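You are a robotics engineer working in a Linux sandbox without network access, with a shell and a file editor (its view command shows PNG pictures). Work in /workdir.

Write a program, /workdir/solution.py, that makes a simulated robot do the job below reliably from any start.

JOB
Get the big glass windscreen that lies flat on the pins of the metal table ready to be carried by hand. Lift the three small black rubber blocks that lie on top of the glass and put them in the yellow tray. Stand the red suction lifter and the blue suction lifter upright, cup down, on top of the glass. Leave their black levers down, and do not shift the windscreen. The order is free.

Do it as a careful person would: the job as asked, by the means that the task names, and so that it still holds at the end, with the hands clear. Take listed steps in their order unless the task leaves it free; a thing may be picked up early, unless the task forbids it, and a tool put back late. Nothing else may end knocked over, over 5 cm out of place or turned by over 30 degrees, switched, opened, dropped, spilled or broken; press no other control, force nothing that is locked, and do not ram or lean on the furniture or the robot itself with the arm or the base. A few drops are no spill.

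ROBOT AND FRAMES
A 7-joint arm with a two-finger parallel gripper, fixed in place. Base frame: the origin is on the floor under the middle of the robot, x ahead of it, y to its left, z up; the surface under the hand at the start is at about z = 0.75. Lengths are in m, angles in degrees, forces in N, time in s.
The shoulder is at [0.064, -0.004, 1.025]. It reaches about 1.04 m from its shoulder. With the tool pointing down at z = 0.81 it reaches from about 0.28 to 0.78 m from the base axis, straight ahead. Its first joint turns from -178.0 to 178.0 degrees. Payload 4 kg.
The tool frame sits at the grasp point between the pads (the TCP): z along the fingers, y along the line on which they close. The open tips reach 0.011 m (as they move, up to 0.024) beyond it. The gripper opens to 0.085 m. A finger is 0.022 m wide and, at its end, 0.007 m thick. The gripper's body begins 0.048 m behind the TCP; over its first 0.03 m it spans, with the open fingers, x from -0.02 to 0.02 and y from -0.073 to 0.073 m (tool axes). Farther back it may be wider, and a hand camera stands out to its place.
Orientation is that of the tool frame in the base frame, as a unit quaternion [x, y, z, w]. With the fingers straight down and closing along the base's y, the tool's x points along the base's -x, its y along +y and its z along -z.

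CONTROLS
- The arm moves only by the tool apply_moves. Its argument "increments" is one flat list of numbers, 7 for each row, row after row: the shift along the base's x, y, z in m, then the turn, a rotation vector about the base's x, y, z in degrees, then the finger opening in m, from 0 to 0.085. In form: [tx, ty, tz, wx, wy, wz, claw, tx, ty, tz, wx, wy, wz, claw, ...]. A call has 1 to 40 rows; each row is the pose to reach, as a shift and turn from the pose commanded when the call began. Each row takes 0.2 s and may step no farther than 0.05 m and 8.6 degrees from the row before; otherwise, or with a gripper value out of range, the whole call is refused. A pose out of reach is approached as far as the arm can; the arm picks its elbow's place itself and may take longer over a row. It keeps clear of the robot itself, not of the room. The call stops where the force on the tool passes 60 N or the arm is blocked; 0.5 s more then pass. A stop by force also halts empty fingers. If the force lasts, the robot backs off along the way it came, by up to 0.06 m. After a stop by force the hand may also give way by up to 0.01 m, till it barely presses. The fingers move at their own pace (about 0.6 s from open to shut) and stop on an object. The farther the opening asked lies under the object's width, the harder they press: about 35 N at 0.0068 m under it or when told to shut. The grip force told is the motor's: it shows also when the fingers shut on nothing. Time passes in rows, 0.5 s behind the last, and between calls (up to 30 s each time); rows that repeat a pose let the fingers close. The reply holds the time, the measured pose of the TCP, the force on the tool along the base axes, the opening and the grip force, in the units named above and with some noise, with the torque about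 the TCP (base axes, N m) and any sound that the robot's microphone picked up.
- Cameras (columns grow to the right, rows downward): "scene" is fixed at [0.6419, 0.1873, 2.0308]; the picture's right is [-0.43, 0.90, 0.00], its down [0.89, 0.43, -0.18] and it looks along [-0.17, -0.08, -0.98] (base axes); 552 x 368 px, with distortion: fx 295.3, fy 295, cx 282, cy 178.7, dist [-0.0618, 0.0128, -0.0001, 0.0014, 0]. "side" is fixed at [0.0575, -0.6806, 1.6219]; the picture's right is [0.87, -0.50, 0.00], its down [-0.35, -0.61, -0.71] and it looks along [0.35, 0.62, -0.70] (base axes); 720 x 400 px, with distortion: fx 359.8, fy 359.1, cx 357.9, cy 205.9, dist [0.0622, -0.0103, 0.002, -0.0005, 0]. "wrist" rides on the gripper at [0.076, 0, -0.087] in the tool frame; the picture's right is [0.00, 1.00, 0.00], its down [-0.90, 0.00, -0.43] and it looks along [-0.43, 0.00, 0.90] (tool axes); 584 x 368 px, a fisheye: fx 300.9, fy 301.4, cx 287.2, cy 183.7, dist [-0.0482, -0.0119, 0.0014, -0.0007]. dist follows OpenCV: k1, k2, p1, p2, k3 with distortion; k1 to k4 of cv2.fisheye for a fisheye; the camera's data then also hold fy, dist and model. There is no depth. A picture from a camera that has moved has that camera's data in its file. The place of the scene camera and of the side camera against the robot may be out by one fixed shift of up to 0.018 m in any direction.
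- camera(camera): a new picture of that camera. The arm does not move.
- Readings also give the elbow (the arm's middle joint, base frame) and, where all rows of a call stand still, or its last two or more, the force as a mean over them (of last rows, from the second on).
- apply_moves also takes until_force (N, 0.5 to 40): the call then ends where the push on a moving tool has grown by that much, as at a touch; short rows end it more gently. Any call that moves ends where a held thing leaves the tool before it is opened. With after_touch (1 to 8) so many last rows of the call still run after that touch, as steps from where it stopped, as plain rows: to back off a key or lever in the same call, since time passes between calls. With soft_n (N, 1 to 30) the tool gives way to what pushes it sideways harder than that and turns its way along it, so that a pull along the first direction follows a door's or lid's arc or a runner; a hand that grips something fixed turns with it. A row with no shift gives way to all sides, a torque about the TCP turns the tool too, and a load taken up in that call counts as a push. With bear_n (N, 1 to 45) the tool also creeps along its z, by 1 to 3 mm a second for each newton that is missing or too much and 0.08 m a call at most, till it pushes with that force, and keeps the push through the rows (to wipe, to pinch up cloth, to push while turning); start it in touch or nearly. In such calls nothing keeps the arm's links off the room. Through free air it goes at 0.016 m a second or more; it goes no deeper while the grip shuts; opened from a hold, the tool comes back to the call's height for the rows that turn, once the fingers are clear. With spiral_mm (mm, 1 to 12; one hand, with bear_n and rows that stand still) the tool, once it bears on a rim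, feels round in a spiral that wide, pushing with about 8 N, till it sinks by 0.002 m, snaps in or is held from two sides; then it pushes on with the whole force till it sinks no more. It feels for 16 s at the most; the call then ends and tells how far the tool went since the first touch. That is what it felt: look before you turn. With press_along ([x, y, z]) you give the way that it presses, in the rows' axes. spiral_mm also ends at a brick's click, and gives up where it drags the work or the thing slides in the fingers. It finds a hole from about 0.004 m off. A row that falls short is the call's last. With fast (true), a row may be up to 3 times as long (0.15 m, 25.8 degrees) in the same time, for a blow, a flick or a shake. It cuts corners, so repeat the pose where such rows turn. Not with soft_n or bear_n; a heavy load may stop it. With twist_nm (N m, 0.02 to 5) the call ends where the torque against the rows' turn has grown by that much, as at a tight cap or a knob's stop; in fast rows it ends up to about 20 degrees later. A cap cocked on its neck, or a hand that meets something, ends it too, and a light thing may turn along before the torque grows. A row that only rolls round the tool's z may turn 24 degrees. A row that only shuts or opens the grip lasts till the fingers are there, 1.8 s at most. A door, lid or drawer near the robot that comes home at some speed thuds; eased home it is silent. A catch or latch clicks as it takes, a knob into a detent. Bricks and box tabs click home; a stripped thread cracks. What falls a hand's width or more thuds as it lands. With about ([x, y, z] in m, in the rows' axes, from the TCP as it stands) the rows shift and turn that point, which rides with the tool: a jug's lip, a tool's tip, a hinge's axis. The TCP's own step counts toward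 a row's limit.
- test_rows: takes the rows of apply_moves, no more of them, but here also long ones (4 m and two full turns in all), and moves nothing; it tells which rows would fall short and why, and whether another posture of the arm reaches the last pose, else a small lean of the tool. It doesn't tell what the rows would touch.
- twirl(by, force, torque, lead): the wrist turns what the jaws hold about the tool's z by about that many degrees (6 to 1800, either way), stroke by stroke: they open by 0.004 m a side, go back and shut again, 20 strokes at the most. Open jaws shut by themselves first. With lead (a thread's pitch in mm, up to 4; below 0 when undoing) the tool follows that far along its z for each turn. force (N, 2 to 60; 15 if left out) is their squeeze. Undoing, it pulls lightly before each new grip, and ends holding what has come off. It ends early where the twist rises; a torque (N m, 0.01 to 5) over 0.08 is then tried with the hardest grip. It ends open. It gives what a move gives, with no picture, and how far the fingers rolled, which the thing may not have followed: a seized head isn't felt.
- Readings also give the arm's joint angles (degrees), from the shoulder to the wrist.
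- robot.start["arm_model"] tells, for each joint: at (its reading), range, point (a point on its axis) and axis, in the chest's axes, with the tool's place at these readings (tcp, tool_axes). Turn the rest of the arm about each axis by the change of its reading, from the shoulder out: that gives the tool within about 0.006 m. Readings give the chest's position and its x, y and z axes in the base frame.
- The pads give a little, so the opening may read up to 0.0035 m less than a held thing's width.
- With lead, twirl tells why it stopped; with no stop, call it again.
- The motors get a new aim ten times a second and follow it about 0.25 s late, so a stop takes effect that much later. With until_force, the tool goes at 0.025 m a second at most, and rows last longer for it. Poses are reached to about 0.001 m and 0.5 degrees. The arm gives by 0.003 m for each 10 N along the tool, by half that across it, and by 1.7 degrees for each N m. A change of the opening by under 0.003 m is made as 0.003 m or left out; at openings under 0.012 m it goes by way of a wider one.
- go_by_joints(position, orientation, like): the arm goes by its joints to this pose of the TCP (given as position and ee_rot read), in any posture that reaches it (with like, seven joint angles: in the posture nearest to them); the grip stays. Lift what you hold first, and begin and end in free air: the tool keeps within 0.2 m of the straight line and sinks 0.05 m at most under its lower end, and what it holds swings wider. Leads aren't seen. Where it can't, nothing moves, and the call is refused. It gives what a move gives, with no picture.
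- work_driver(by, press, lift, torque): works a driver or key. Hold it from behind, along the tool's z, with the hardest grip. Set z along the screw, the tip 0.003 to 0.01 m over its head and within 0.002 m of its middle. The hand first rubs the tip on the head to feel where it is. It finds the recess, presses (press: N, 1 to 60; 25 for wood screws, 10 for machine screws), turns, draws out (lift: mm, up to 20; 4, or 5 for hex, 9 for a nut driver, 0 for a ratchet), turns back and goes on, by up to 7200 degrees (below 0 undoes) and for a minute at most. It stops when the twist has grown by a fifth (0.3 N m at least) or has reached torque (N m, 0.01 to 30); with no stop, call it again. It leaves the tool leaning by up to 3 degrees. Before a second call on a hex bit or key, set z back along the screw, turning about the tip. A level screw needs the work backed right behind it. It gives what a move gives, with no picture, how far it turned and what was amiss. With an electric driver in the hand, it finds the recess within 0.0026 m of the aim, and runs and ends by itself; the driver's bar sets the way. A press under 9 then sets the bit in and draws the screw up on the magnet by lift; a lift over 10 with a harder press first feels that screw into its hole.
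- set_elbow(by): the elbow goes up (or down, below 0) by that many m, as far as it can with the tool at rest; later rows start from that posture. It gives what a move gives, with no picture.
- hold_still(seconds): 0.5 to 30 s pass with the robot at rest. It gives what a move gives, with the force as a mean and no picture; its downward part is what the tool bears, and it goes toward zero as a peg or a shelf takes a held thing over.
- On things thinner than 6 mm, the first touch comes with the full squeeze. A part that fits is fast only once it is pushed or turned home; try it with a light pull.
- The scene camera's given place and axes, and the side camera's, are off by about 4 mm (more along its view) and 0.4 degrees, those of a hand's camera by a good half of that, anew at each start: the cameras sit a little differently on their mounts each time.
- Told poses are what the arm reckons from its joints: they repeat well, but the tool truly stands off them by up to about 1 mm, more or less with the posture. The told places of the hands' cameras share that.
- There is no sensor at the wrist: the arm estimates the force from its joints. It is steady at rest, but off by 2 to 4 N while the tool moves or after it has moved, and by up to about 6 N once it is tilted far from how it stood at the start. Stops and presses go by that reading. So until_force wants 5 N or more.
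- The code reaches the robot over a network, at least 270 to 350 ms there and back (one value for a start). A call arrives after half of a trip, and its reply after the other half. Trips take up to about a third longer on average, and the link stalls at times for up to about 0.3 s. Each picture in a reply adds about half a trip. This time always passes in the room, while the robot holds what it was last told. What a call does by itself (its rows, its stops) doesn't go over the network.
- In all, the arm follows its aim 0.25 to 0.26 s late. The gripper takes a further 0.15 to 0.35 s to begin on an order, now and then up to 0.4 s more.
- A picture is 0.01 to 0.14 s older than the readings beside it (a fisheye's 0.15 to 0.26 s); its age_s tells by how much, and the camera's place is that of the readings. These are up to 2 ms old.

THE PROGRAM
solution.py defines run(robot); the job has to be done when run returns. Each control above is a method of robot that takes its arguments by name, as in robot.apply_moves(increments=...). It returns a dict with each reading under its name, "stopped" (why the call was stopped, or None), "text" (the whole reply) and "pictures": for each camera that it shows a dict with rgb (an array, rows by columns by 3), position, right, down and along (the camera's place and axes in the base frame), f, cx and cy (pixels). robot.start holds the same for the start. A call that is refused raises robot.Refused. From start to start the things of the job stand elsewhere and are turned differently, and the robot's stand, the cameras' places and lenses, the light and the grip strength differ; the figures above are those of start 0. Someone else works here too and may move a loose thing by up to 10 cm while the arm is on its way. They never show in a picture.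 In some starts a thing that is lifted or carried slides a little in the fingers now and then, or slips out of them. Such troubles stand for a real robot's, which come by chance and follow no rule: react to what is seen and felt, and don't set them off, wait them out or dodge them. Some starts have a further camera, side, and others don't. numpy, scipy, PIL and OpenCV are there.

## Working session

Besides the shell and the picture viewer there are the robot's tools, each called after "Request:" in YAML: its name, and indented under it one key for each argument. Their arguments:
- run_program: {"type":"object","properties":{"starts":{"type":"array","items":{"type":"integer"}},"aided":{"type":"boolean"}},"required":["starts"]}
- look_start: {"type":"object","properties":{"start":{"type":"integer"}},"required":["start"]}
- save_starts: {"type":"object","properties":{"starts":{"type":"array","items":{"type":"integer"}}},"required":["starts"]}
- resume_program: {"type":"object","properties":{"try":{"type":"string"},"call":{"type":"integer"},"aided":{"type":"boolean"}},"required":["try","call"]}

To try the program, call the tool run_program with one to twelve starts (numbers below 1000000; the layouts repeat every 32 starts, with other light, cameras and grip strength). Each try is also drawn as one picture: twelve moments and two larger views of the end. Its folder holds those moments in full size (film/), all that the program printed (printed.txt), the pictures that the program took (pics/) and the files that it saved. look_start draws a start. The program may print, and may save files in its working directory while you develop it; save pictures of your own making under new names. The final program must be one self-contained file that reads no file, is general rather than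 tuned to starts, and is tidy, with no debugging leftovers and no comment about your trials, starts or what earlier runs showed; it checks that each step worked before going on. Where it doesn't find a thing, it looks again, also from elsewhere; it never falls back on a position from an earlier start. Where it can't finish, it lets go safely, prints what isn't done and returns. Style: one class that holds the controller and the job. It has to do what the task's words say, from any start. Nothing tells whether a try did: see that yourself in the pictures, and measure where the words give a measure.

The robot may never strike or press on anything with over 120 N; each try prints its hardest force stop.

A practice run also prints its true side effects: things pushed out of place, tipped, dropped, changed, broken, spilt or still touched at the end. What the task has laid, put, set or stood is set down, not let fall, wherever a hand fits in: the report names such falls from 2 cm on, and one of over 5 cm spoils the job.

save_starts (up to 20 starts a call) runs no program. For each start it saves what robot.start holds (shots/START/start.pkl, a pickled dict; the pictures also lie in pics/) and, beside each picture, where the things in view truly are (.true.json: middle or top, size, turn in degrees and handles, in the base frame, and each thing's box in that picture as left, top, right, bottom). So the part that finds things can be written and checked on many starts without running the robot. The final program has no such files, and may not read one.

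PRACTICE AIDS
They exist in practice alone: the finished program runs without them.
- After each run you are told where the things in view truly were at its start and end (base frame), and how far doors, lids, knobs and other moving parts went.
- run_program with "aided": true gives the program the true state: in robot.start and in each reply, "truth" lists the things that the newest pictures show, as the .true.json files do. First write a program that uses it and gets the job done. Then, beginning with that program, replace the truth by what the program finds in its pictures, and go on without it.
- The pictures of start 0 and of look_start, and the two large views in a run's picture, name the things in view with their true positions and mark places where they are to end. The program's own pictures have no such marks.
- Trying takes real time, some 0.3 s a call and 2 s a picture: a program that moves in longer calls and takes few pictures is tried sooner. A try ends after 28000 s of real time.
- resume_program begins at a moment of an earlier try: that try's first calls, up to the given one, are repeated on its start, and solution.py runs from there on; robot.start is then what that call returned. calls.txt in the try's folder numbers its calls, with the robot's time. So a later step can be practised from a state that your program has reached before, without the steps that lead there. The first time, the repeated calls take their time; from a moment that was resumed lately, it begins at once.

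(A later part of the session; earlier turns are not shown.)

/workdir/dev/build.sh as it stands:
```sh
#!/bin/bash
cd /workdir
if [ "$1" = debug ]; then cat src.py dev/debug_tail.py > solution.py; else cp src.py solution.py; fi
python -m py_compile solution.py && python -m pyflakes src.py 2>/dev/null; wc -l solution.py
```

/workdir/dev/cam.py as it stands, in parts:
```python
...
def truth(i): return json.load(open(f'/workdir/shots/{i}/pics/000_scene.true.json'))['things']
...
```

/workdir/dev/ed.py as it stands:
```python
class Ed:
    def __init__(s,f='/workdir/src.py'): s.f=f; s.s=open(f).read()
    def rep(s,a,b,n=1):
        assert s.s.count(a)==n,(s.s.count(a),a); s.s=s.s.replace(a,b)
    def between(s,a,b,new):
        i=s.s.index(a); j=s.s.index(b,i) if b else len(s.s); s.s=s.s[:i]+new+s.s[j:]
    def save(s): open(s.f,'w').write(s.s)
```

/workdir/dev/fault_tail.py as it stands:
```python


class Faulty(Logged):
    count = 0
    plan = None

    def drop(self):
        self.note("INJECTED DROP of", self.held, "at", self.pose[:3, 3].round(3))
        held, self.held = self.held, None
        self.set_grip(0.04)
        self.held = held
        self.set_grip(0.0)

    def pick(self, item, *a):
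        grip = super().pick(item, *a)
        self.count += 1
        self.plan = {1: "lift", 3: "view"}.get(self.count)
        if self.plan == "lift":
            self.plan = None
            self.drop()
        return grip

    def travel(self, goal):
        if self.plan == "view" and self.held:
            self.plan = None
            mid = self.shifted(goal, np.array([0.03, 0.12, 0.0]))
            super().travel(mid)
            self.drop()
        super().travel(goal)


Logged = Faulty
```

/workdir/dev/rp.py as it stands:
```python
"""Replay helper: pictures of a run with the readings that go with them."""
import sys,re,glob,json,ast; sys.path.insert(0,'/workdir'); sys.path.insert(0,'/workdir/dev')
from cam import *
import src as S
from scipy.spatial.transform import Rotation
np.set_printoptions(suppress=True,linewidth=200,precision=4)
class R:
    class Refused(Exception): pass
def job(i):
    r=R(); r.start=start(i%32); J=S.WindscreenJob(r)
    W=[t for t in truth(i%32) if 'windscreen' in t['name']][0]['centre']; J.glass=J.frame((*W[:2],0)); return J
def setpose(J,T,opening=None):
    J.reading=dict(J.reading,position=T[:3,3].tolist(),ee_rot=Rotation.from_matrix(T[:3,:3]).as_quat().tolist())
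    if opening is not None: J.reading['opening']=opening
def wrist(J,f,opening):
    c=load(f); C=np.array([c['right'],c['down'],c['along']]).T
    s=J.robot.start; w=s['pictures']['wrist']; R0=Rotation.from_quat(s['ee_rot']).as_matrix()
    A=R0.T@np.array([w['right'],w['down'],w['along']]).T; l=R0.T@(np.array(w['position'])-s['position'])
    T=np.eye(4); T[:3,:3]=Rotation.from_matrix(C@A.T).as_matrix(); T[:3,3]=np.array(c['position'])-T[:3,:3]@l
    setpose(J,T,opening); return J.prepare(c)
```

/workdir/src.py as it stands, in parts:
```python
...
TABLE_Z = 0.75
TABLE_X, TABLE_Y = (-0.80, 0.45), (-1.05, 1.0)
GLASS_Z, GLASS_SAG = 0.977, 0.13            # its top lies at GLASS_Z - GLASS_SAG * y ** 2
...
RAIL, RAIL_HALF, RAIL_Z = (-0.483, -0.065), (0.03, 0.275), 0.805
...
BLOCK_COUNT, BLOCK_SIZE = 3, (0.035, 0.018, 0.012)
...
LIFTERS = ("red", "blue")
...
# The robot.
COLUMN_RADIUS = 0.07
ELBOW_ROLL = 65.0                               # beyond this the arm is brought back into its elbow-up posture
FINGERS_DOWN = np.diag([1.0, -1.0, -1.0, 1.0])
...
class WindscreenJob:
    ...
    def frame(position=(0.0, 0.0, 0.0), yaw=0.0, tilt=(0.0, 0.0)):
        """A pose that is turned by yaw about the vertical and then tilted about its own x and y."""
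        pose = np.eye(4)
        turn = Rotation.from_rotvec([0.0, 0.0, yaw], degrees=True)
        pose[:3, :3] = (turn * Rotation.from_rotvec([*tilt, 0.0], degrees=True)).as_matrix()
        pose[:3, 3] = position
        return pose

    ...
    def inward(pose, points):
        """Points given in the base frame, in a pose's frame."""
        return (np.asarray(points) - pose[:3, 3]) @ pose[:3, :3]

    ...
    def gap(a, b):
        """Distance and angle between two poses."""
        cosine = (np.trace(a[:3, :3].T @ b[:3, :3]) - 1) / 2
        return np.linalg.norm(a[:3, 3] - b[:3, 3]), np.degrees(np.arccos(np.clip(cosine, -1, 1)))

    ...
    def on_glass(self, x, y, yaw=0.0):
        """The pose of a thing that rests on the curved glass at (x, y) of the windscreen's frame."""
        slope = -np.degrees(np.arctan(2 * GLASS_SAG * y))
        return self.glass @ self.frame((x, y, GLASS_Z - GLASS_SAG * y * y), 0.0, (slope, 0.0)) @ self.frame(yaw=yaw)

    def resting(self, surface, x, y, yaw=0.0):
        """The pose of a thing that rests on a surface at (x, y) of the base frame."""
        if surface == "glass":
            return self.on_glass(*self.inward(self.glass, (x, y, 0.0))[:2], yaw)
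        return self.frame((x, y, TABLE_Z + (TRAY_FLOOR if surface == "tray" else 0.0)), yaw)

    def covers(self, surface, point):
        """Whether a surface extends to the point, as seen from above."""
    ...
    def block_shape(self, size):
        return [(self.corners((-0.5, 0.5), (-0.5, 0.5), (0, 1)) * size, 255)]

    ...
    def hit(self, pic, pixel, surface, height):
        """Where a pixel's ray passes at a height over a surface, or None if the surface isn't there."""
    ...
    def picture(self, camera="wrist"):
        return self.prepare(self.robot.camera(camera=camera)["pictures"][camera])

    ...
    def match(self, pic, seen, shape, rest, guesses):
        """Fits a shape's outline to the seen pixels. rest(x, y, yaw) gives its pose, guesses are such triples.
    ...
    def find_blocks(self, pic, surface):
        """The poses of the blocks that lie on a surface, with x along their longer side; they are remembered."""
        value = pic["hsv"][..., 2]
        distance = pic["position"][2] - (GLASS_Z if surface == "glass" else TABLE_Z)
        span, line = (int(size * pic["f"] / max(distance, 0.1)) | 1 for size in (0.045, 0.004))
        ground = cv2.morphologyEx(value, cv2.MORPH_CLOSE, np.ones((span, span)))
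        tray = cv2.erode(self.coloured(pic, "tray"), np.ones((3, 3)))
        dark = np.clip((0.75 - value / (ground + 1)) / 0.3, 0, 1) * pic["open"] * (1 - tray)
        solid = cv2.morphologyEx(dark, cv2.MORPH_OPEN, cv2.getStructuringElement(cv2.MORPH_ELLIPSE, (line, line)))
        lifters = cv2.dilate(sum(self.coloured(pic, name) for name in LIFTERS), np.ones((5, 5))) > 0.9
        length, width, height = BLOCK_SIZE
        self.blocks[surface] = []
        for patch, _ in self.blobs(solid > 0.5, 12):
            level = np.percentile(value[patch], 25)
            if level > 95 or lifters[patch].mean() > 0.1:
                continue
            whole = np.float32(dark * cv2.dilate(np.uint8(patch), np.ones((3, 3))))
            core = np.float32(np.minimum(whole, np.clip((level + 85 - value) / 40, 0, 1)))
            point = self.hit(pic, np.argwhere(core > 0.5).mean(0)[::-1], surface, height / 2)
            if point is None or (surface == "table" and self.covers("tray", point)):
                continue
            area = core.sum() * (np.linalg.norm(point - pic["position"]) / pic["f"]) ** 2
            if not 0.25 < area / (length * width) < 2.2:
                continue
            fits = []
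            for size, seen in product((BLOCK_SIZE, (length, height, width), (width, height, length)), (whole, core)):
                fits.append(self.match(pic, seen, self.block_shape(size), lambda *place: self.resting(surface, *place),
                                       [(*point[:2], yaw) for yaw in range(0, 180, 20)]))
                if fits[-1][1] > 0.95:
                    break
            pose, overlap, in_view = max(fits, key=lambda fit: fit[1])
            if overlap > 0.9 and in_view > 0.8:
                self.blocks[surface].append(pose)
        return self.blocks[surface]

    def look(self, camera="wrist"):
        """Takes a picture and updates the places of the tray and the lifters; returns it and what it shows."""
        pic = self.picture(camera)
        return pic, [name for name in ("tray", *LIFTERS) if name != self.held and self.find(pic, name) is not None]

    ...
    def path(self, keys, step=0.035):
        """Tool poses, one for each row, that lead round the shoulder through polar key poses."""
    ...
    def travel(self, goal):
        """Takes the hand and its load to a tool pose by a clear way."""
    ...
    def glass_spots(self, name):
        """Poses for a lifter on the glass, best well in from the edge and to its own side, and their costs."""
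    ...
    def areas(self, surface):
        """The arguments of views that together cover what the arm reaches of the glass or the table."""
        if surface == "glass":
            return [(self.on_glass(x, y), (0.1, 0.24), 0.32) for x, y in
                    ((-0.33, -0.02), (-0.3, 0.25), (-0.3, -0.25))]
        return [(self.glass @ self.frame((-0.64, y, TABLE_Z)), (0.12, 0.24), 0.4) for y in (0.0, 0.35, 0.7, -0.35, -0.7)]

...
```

```bash
cd /workdir/dev && cat > t9.py <<'E'
from rp import *
J=job(5); t=[t for t in truth(5) if 'top' in t][0]; J.things['tray']=J.frame((*t['top'][:2],0.75),t['yaw'])
pic=wrist(J,'/workdir/runs/008_start5/pics/081_wrist',0.0463)
ims=[]; m=J.match
def mm(pic,seen,*a):
    r=m(pic,seen,*a); print(r[0][:3,3],r[1:]); ims.append(seen); return r
J.match=mm
J.find_blocks(pic,'table')
v=pic['hsv'][...,2]
print(v[150:192:3,274:305:2].astype(int)); print((pic['hsv'][...,1][150:192:3,274:305:2]*100).astype(int))
o=np.hstack([pic['rgb'][120:220,250:400,::-1]]+[np.uint8(255*np.dstack([i[120:220,250:400]]*3)) for i in ims[:2]])
cv2.imwrite('/tmp/g.png',cv2.resize(o,None,fx=3,fy=3,interpolation=cv2.INTER_NEAREST))
E
python t9.py
```

```text
[0.3426 0.0969 0.75  ] (np.float64(0.8369778394699097), np.float32(1.0))
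[0.3426 0.0969 0.75  ] (np.float64(0.8369778394699097), np.float32(1.0))
[0.3418 0.0997 0.75  ] (np.float64(0.8656296730041504), np.float32(1.0))
[0.3418 0.0997 0.75  ] (np.float64(0.8656296730041504), np.float32(1.0))
[0.3464 0.1086 0.75  ] (np.float64(0.898736298084259), np.float32(1.0))
[0.3464 0.1086 0.75  ] (np.float64(0.898736298084259), np.float32(1.0))
[0.5238 0.133  0.75  ] (np.float64(0.4687117338180542), np.float32(1.0))
[0.5238 0.133  0.75  ] (np.float64(0.4687117338180542), np.float32(1.0))
[0.5231 0.1361 0.75  ] (np.float64(0.4710500240325928), np.float32(0.9748717))
[0.5231 0.1361 0.75  ] (np.float64(0.4710500240325928), np.float32(0.9748717))
[0.504  0.1493 0.75  ] (np.float64(0.3751291036605835), np.float32(1.0))
[0.504  0.1493 0.75  ] (np.float64(0.3751291036605835), np.float32(1.0))
[ 0.8277 -0.6614  0.75  ] (np.float64(0.6811013221740723), np.float32(0.95552766))
[ 0.8297 -0.6618  0.75  ] (np.float64(0.6918036341667175), np.float32(0.94063306))
[ 0.8277 -0.6636  0.75  ] (np.float64(0.7624018788337708), np.float32(0.92107916))
[ 0.8278 -0.6606  0.75  ] (np.float64(0.7789176106452942), np.float32(0.9094164))
[ 0.7975 -0.6085  0.75  ] (np.float64(0.8148234486579895), np.float32(0.95479447))
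[ 0.802  -0.6216  0.75  ] (np.float64(0.8055975437164307), np.float32(0.95280606))
[ 0.231  -0.1572  0.75  ] (np.float64(0.5908851623535156), np.float32(1.0))
[ 0.231  -0.1572  0.75  ] (np.float64(0.5908851623535156), np.float32(1.0))
[ 0.2312 -0.1572  0.75  ] (np.float64(0.5560219287872314), np.float32(1.0))
[ 0.2312 -0.1572  0.75  ] (np.float64(0.5560219287872314), np.float32(1.0))
[ 0.2311 -0.155   0.75  ] (np.float64(0.40871644020080566), np.float32(1.0))
[ 0.2311 -0.155   0.75  ] (np.float64(0.40871644020080566), np.float32(1.0))
[[ 88  80  41  27  27  27  28  27  28  26  29  66  85  88  90  94]
 [ 90  83  41  29  31  31  30  29  29  29  30  63  80  84  86  89]
 [ 90  84  41  29  30  29  30  29  31  30  30  64  76  78  79  83]
 [ 94  86  47  28  30  30  30  30  30  30  30  64  73  72  72  79]
 [ 94  88  48  30  30  32  31  30  30  31  30  63  68  66  69  71]
 [ 96  90  56  29  30  30  31  32  30  30  31  61  66  66  66  67]
 [ 97  92  58  28  32  31  30  31  32  29  29  57  62  62  62  63]
 [ 98  95  64  28  32  32  32  31  31  32  31  61  64  63  61  61]
 [105 101  66  29  32  31  32  32  34  30  31  58  52  42  39  39]
 [106 103  67  27  31  32  31  32  32  32  27  36  38  37  38  40]
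 [108 107  73  28  33  32  32  33  32  32  28  39  40  38  41  43]
 [108 108  82  34  30  32  30  31  31  32  34  43  43  50  61  70]
 [108 105 100  85  74  72  69  68  67  72  69  66  71  82  88  91]
 [109 106 103 102  99  96  92  89  86  88  89  86  88  93 101 103]]
[[ 9  9 14 13 13 12 14 12 12  9 21 22 24 27 29 31]
 [11  9 13  8  8  7  7  7  6 12 21 20 23 25 26 27]
 [10 10 14  9  7  6  6  7  9 11 20 20 22 23 25 25]
 [11 10 10 10  8  7 10 12 10 11 20 19 20 18 20 21]
 [11 10  9 10  7  8  8  8  7 11 17 18 17 16 15 18]
 [12 11 10 10  7 10  6 10  5 10 19 17 15 16 13 15]
 [11 11 12 12  9  9  9  7  9  8 15 16 15 14 15 14]
 [11 10 10 13  7  7  9 10 11  9 13 12 13 15 18 22]
 [11 11  9 10  6  6  7  8  7  9 15 14 23 43 62 72]
 [10 11 11 14  6  3  6  8  7  9 27 49 67 80 83 83]
 [10 11 10 12  9  8  8  8  5  8 40 66 78 84 83 85]
 [11 10 10 13  7 10  7 10  8 17 49 74 84 85 83 81]
 [10 10 10 10 10 10 10 11 10 19 49 76 80 79 80 80]
 [11 12 12 11 12 11 12 12 12 19 52 77 81 81 80 81]]
```

View /tmp/g.png

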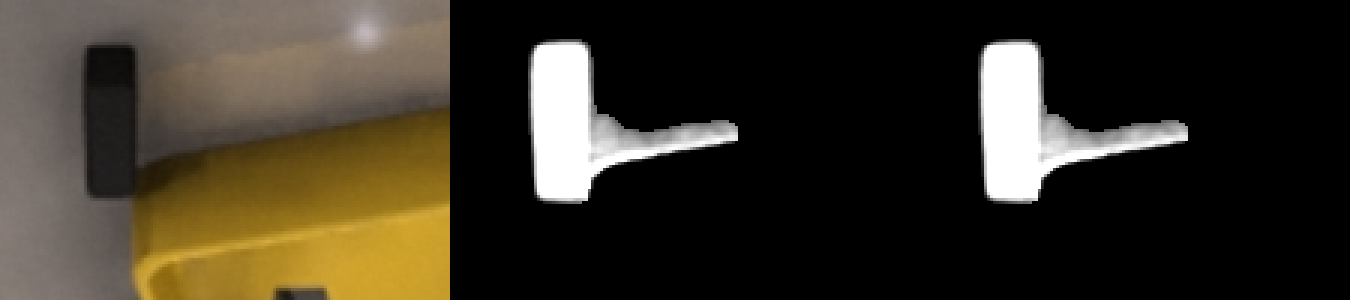

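```bash
cd /workdir && python - <<'E'
import sys; sys.path.insert(0,'dev')
from ed import Ed
e=Ed()
e.between('''            whole = np.float32(dark''','''                if fits[-1][1] > 0.95''','''            whole = np.float32(dark * cv2.dilate(np.uint8(patch), np.ones((3, 3))))
            core, darkest = (np.float32(np.minimum(whole, np.clip((level + margin - value) / (margin / 2), 0, 1)))
                             for margin in (85, 35))
            point = self.hit(pic, np.argwhere(core > 0.5).mean(0)[::-1], surface, height / 2)
            if point is None or np.linalg.norm(point - self.shoulder) > REACH:
                continue
            area = core.sum() * (np.linalg.norm(point - pic["position"]) / pic["f"]) ** 2
            if not 0.25 < area / (length * width) < 2.2 or (surface == "table" and self.covers("tray", point)):
                continue
            fits = []
            for seen, size in product((whole, core, darkest), sizes):
                fits.append(self.match(pic, seen, self.block_shape(size), lambda *place: self.resting(surface, *place),
                                       [(*point[:2], yaw) for yaw in range(0, 180, 20)]))
''')
e.rep('''        length, width, height = BLOCK_SIZE
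        self.blocks[surface] = []
''','''        length, width, height = BLOCK_SIZE
        sizes = BLOCK_SIZE, (length, height, width), (width, height, length)    # flat, on its side, on its end
        self.blocks[surface] = []
''')
e.rep('''COLUMN_RADIUS = 0.07
''','''COLUMN_RADIUS, REACH = 0.07, 0.88
''')
e.save()
E
sed -n 329,372p src.py; cd dev && time OMP_NUM_THREADS=1 timeout 570 python t8.py '008_start*' '007_start1[3-8]'
```

```text
        ground = cv2.morphologyEx(value, cv2.MORPH_CLOSE, np.ones((span, span)))
        tray = cv2.erode(self.coloured(pic, "tray"), np.ones((3, 3)))
        dark = np.clip((0.75 - value / (ground + 1)) / 0.3, 0, 1) * pic["open"] * (1 - tray)
        solid = cv2.morphologyEx(dark, cv2.MORPH_OPEN, cv2.getStructuringElement(cv2.MORPH_ELLIPSE, (line, line)))
        lifters = cv2.dilate(sum(self.coloured(pic, name) for name in LIFTERS), np.ones((5, 5))) > 0.9
        length, width, height = BLOCK_SIZE
        sizes = BLOCK_SIZE, (length, height, width), (width, height, length)    # flat, on its side, on its end
        self.blocks[surface] = []
        for patch, _ in self.blobs(solid > 0.5, 12):
            level = np.percentile(value[patch], 25)
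            if level > 95 or lifters[patch].mean() > 0.1:
                continue
            whole = np.float32(dark * cv2.dilate(np.uint8(patch), np.ones((3, 3))))
            core, darkest = (np.float32(np.minimum(whole, np.clip((level + margin - value) / (margin / 2), 0, 1)))
                             for margin in (85, 35))
            point = self.hit(pic, np.argwhere(core > 0.5).mean(0)[::-1], surface, height / 2)
            if point is None or np.linalg.norm(point - self.shoulder) > REACH:
                continue
            area = core.sum() * (np.linalg.norm(point - pic["position"]) / pic["f"]) ** 2
            if not 0.25 < area / (length * width) < 2.2 or (surface == "table" and self.covers("tray", point)):
                continue
            fits = []
            for seen, size in product((whole, core, darkest), sizes):
                fits.append(self.match(pic, seen, self.block_shape(size), lambda *place: self.resting(surface, *place),
                                       [(*point[:2], yaw) for yaw in range(0, 180, 20)]))
                if fits[-1][1] > 0.95:
                    break
            pose, overlap, in_view = max(fits, key=lambda fit: fit[1])
            if overlap > 0.9 and in_view > 0.8:
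                self.blocks[surface].append(pose)
        return self.blocks[surface]

    def look(self, camera="wrist"):
        """Takes a picture and updates the places of the tray and the lifters; returns it and what it shows."""
        pic = self.picture(camera)
        return pic, [name for name in ("tray", *LIFTERS) if name != self.held and self.find(pic, name) is not None]

    # ------------------------------------------------------------------ reach and clearance

    def joints(self, poses):
        """The arm's joint angles for tool poses, with the elbow up."""
        upper, fore, hand = self.links
        side, fingers = poses[..., :3, 0], poses[..., :3, 2]
        x, y, z = np.moveaxis(poses[..., :3, 3] - hand * fingers - self.shoulder, -1, 0)
8 076 tray lost [] won [[0.382, -0.13]]
8 078 tray lost [] won [[0.382, -0.127]]
8 093 tray lost [] won [[0.382, -0.13]]
8 103 tray lost [] won [[0.377, -0.127]]
8 113 tray lost [[0.382, -0.142], [0.262, -0.159]] won [[0.38, -0.131]]
8 121 tray lost [] won [[0.381, -0.13]]
8 129 tray lost [] won [[0.382, -0.13]]
8 138 tray lost [[0.382, -0.141], [0.261, -0.16]] won [[0.379, -0.13]]
8 146 tray lost [] won [[0.381, -0.13]]
8 149 tray lost [[0.262, -0.168], [0.304, -0.127]] won [[0.382, -0.115]]
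8 153 table lost [] won [[0.552, 0.222]]
8 169 glass lost [[0.845, -0.588]] won []
8 177 table lost [] won [[0.381, -0.076]]
8 195 tray lost [] won [[0.378, -0.13]]
8 204 tray lost [[0.382, -0.142], [0.261, -0.16]] won [[0.379, -0.13]]
8 212 tray lost [] won [[0.381, -0.13]]
8 214 tray lost [[0.262, -0.168]] won []
5 081 table lost [] won [[0.341, 0.099]]
5 120 table lost [[0.306, -0.135]] won [[0.343, 0.11]]
5 139 table lost [] won [[0.343, 0.109]]
5 155 table lost [] won [[0.341, 0.099]]
1 057 table lost [[0.832, -0.607]] won []
1 126 tray lost [] won [[0.342, -0.138]]
1 128 tray lost [] won [[0.34, -0.142]]
17 108 tray lost [[0.284, 0.139]] won []
14 034 table lost [] won [[0.783, 0.242]]
14 082 table lost [] won [[0.778, 0.242]]
14 105 tray lost [] won [[0.357, 0.154], [0.341, 0.206]]
14 117 table lost [] won [[0.669, 0.148]]
15 055 tray lost [] won [[0.312, -0.106]]
15 111 table lost [[1.031, -0.565]] won []
18 086 table lost [] won [[0.501, -0.029]]
180 [0.0021 0.0046 0.0091]
180 [0.002  0.0046 0.0088]
real	4m29.891s
user	7m58.352s
sys	0m6.805s
```

```bash
cd /workdir && python - <<'E'
import sys; sys.path.insert(0,'dev')
from ed import Ed
e=Ed()
e.rep('''(surface == "table" and self.covers("tray", point)):''','''(surface == "table" and not self.lies_open(point)):''')
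e.rep('''        return TABLE_X[0] < x < TABLE_X[1] and TABLE_Y[0] < y < TABLE_Y[1]
''','''        return TABLE_X[0] < x < TABLE_X[1] and TABLE_Y[0] < y < TABLE_Y[1]

    def lies_open(self, point):
        """Whether a point of the table is clear of the rail, the tray and the glass above."""
        off_rail = any(abs(self.inward(self.glass, point)[:2] - RAIL) > np.add(RAIL_HALF, 0.015))
        return off_rail and not self.covers("tray", point) and not self.covers("glass", point)
''')
e.rep('''            if not found:
                raise RuntimeError("the block isn't where it was")
            block = found.pop(np.argmin([self.gap(pose, before)[0] for pose in found]))
''','''            distances = [self.gap(pose, before)[0] for pose in found]
            if min(distances, default=np.inf) > 0.13:
                raise RuntimeError("the block isn't where it was")
            block = found.pop(np.argmin(distances))
''')
e.rep('''        self.lost_block = None              # where a block that slipped out of the fingers is likely to lie
''','''        self.lost_block = None              # where a block that slipped out of the fingers is likely to lie
        self.fallen = set()                 # lifters that slipped out, to be set down properly wherever they landed
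''')
e.rep('''            self.things[name] = below
''','''            self.things[name] = below
            self.fallen.add(name)
''')
e.rep('''        spots = self.glass_spots(name)
''','''        self.fallen.discard(name)
        spots = self.glass_spots(name)
''')
e.rep('''        return self.things[part][2, 3] > GLASS_Z - 0.1
''','''        return self.things[part][2, 3] > GLASS_Z - 0.1 and part not in self.fallen
''')
e.rep('''    def look(self, camera="wrist"):''','''    def look(self):''')
e.rep('''        pic = self.picture(camera)
''','''        pic = self.picture()
''')
e.rep('''            return [(self.on_glass(x, y), (0.1, 0.24), 0.32) for x, y in
                    ((-0.33, -0.02), (-0.3, 0.25), (-0.3, -0.25))]
        return [(self.glass @ self.frame((-0.64, y, TABLE_Z)), (0.12, 0.24), 0.4) for y in (0.0, 0.35, 0.7, -0.35, -0.7)]
''','''            return [(self.on_glass(x, y), (0.1, 0.24), 0.32) for x, y in ((-0.33, -0.02), (-0.3, 0.25), (-0.3, -0.25))]
        return [(self.glass @ self.frame((-0.64, y, TABLE_Z)), (0.12, 0.24), 0.4) for y in (0, 0.35, 0.7, -0.35, -0.7)]
''')
e.rep('''            for area in self.areas("table") + self.areas("glass"):
                yield area
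''','''            yield from self.areas("table") + self.areas("glass")
''')
e.save()
E
awk 'length>120{print FILENAME": "FNR}' src.py
python - <<'E'
s=open('/workdir/dev/fault_tail.py').read()
s=s.replace('''{1: "lift", 3: "view"}.get(self.count)''','''{2: "view", 5: "place"}.get(self.count)''')
s=s.replace('''        super().travel(goal)

''','''        super().travel(goal)
        if self.plan == "place" and self.held in LIFTERS:
            self.plan = None
            self.drop()

''')
open('/workdir/dev/fault_tail.py','w').write(s)
E
cat dev/fault_tail.py | tail -22; cat src.py dev/debug_tail.py dev/fault_tail.py > solution.py; python -m py_compile solution.py
```

```text
    def pick(self, item, *a):
        grip = super().pick(item, *a)
        self.count += 1
        self.plan = {2: "view", 5: "place"}.get(self.count)
        if self.plan == "lift":
            self.plan = None
            self.drop()
        return grip

    def travel(self, goal):
        if self.plan == "view" and self.held:
            self.plan = None
            mid = self.shifted(goal, np.array([0.03, 0.12, 0.0]))
            super().travel(mid)
            self.drop()
        super().travel(goal)
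        if self.plan == "place" and self.held in LIFTERS:
            self.plan = None
            self.drop()


Logged = Faulty
```

Request:
run_program:
  starts: [5,8,11]
  aided: true

```text
start 5: the program ran to its end; ended at 832 s after 356 calls; force stops 0; side effects: spacer was dropped, not set down; spacer block was let fall 21 cm into its place; picture: runs/009_start5/film.png
truly, at the start (base frame, m): spacer block middle [0.68, 0.07, 0.982], turned 180.0 degrees; kit tray top [0.396, -0.031, 0.754], turned 79.0 degrees; spacer block middle [0.7, 0.17, 0.982], turned 180.0 degrees; spacer block middle [0.66, -0.051, 0.979], turned 180.0 degrees; suction lifter middle [0.418, 0.509, 0.798], turned -121.0 degrees; black-edged windscreen middle [1.027, 0.106, 0.937], turned 180.0 degrees; suction lifter middle [0.376, -0.307, 0.798], turned 64.0 degrees; far stop roller middle [0.544, -0.16, 0.901], turned to 0.0 degrees (shut 0.0, open 360.0); blue lifter lever middle [0.4, -0.319, 0.787], turned to -0.0 degrees (shut 0.0, open 52.0)
truly, at the end (base frame, m): spacer block middle [0.297, 0.069, 0.756], turned 105.0 degrees; kit tray top [0.396, -0.031, 0.754], turned 79.0 degrees; spacer block middle [0.401, -0.004, 0.76], turned 64.0 degrees; spacer block middle [0.391, -0.059, 0.76], turned -71.0 degrees; suction lifter middle [0.789, 0.246, 1.023], turned 150.0 degrees; black-edged windscreen middle [1.027, 0.106, 0.937], turned 180.0 degrees; suction lifter middle [0.829, -0.08, 1.021], turned 136.0 degrees; far stop roller middle [0.544, -0.16, 0.901], turned to 0.0 degrees (shut 0.0, open 360.0); near stop roller middle [0.544, 0.21, 0.901], turned to 0.0 degrees (shut 0.0, open 360.0); blue lifter lever middle [0.848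, -0.06, 1.01], turned to -0.0 degrees (shut 0.0, open 52.0); red lifter lever middle [0.802, 0.269, 1.01], turned to -0.0 degrees (shut 0.0, open 52.0)
truly, parts that move: far stop roller turns from 0 (shut) to 360 (open) degrees: 0 at the start, 0 to 0 on the way, 0 at the end; blue lifter lever turns from 0 (shut) to 52 (open) degrees: -0 at the start, -0 to -0 on the way, -0 at the end; near stop roller turns from 0 (shut) to 360 (open) degrees: 0 at the start, 0 to 0 on the way, 0 at the end; red lifter lever turns from 0 (shut) to 52 (open) degrees: -0 at the start, -0 to -0 on the way, -0 at the end
Setback: the block slipped out of the fingers.
Setback: no way to carry the block was found.
Setback: no way to carry the block was found.
Setback: no way to carry the block was found.
Setback: no way to carry the block was found.
Setback: no way to carry the block was found.
Setback: the blue lifter slipped out of the fingers.
Setback: no way to carry the block was found.
Setback: no way to carry the block was found.
Setback: no way to carry the block was found.
Setback: no way to carry the block was found.
Setback: no way to carry the block was found.
Setback: no way to carry the block was found.
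Setback: no way to carry the block was found.
Setback: no way to carry the block was found.
Setback: no way to carry the block was found.
Setback: no way to carry the block was found.
Setback: no way to carry the block was found.
Setback: no way to carry the block was found.
Setback: no way to carry the block was found.
Setback: no way to carry the block was found.
Setback: no way to carry the block was found.
Setback: no way to carry the block was found.
Not done: only 2 of the 3 blocks were seen in the tray.

start 8: the program ran to its end; ended at 291 s after 122 calls; force stops 0; side effects: spacer was dropped, not set down; spacer block was let fall 23 cm into its place; picture: runs/009_start8/film.png
truly, at the start (base frame, m): spacer block middle [0.63, 0.12, 0.982], turned -180.0 degrees; kit tray top [0.284, -0.142, 0.754], turned 43.0 degrees; spacer block middle [0.65, 0.22, 0.982], turned 180.0 degrees; spacer block middle [0.61, 0.0, 0.979], turned -180.0 degrees; suction lifter middle [0.307, 0.208, 0.798], turned -97.0 degrees; black-edged windscreen middle [0.977, 0.156, 0.937], turned -180.0 degrees; suction lifter middle [0.264, -0.393, 0.798], turned -27.0 degrees; far stop roller middle [0.494, -0.11, 0.901], turned to 0.0 degrees (shut 0.0, open 360.0); near stop roller middle [0.494, 0.26, 0.901], turned to 0.0 degrees (shut 0.0, open 360.0)
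truly, at the end (base frame, m): spacer block middle [0.304, -0.133, 0.76], turned -67.0 degrees; kit tray top [0.284, -0.142, 0.754], turned 43.0 degrees; spacer block middle [0.317, -0.091, 0.76], turned 172.0 degrees; spacer block middle [0.262, -0.162, 0.76], turned 28.0 degrees; suction lifter middle [0.757, 0.294, 1.023], turned 44.0 degrees; black-edged windscreen middle [0.977, 0.156, 0.937], turned -180.0 degrees; suction lifter middle [0.779, -0.031, 1.021], turned 136.0 degrees; far stop roller middle [0.494, -0.11, 0.901], turned to 0.0 degrees (shut 0.0, open 360.0); blue lifter lever middle [0.798, -0.011, 1.01], turned to -0.0 degrees (shut 0.0, open 52.0); near stop roller middle [0.494, 0.26, 0.901], turned to 0.0 degrees (shut 0.0, open 360.0)
truly, parts that move: far stop roller turns from 0 (shut) to 360 (open) degrees: 0 at the start, 0 to 0 on the way, 0 at the end; near stop roller turns from 0 (shut) to 360 (open) degrees: 0 at the start, 0 to 0 on the way, 0 at the end; blue lifter lever turns from 0 (shut) to 52 (open) degrees: -0 at the start, -0 to -0 on the way, -0 at the end; red lifter lever turns from 0 (shut) to 52 (open) degrees: -0 at the start, -0 to -0 on the way, -0 at the end
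Setback: the block slipped out of the fingers.
Setback: the blue lifter slipped out of the fingers.
Done: the blocks lie in the tray and both lifters stand on the glass.

start 11: the program ran to its end; ended at 292 s after 120 calls; force stops 0; side effects: spacer was dropped, not set down; spacer block was let fall 21 cm into its place; picture: runs/009_start11/film.png
truly, at the start (base frame, m): spacer block middle [0.63, 0.07, 0.982], turned 180.0 degrees; kit tray top [0.273, 0.227, 0.754], turned -59.0 degrees; spacer block middle [0.65, 0.17, 0.982], turned 180.0 degrees; spacer block middle [0.61, -0.05, 0.979], turned 180.0 degrees; suction lifter middle [0.316, 0.456, 0.798], turned -176.0 degrees; black-edged windscreen middle [0.977, 0.106, 0.937], turned 180.0 degrees; suction lifter middle [0.309, -0.19, 0.798], turned -179.0 degrees; near stop roller middle [0.494, 0.21, 0.901], turned to 0.0 degrees (shut 0.0, open 360.0); far stop roller middle [0.494, -0.16, 0.901], turned to 0.0 degrees (shut 0.0, open 360.0)
truly, at the end (base frame, m): spacer block middle [0.258, 0.252, 0.76], turned 15.0 degrees; kit tray top [0.273, 0.227, 0.754], turned -59.0 degrees; spacer block middle [0.267, 0.291, 0.76], turned -147.0 degrees; spacer block middle [0.285, 0.205, 0.76], turned 106.0 degrees; suction lifter middle [0.758, 0.289, 1.021], turned -150.0 degrees; black-edged windscreen middle [0.977, 0.106, 0.937], turned 180.0 degrees; suction lifter middle [0.777, -0.075, 1.021], turned 76.0 degrees; far stop roller middle [0.494, -0.16, 0.901], turned to 0.0 degrees (shut 0.0, open 360.0); blue lifter lever middle [0.803, -0.082, 1.009], turned to -0.0 degrees (shut 0.0, open 52.0); near stop roller middle [0.494, 0.21, 0.901], turned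 to 0.0 degrees (shut 0.0, open 360.0)
truly, parts that move: near stop roller turns from 0 (shut) to 360 (open) degrees: 0 at the start, 0 to 0 on the way, 0 at the end; far stop roller turns from 0 (shut) to 360 (open) degrees: 0 at the start, 0 to 0 on the way, 0 at the end; blue lifter lever turns from 0 (shut) to 52 (open) degrees: -0 at the start, -0 to -0 on the way, -0 at the end; red lifter lever turns from 0 (shut) to 52 (open) degrees: -0 at the start, -0 to -0 on the way, -0 at the end
Setback: the block slipped out of the fingers.
Setback: the blue lifter slipped out of the fingers.
Done: the blocks lie in the tray and both lifters stand on the glass.
```

```bash
cd /workdir && dev/build.sh debug
```

```text
1020 solution.py
```

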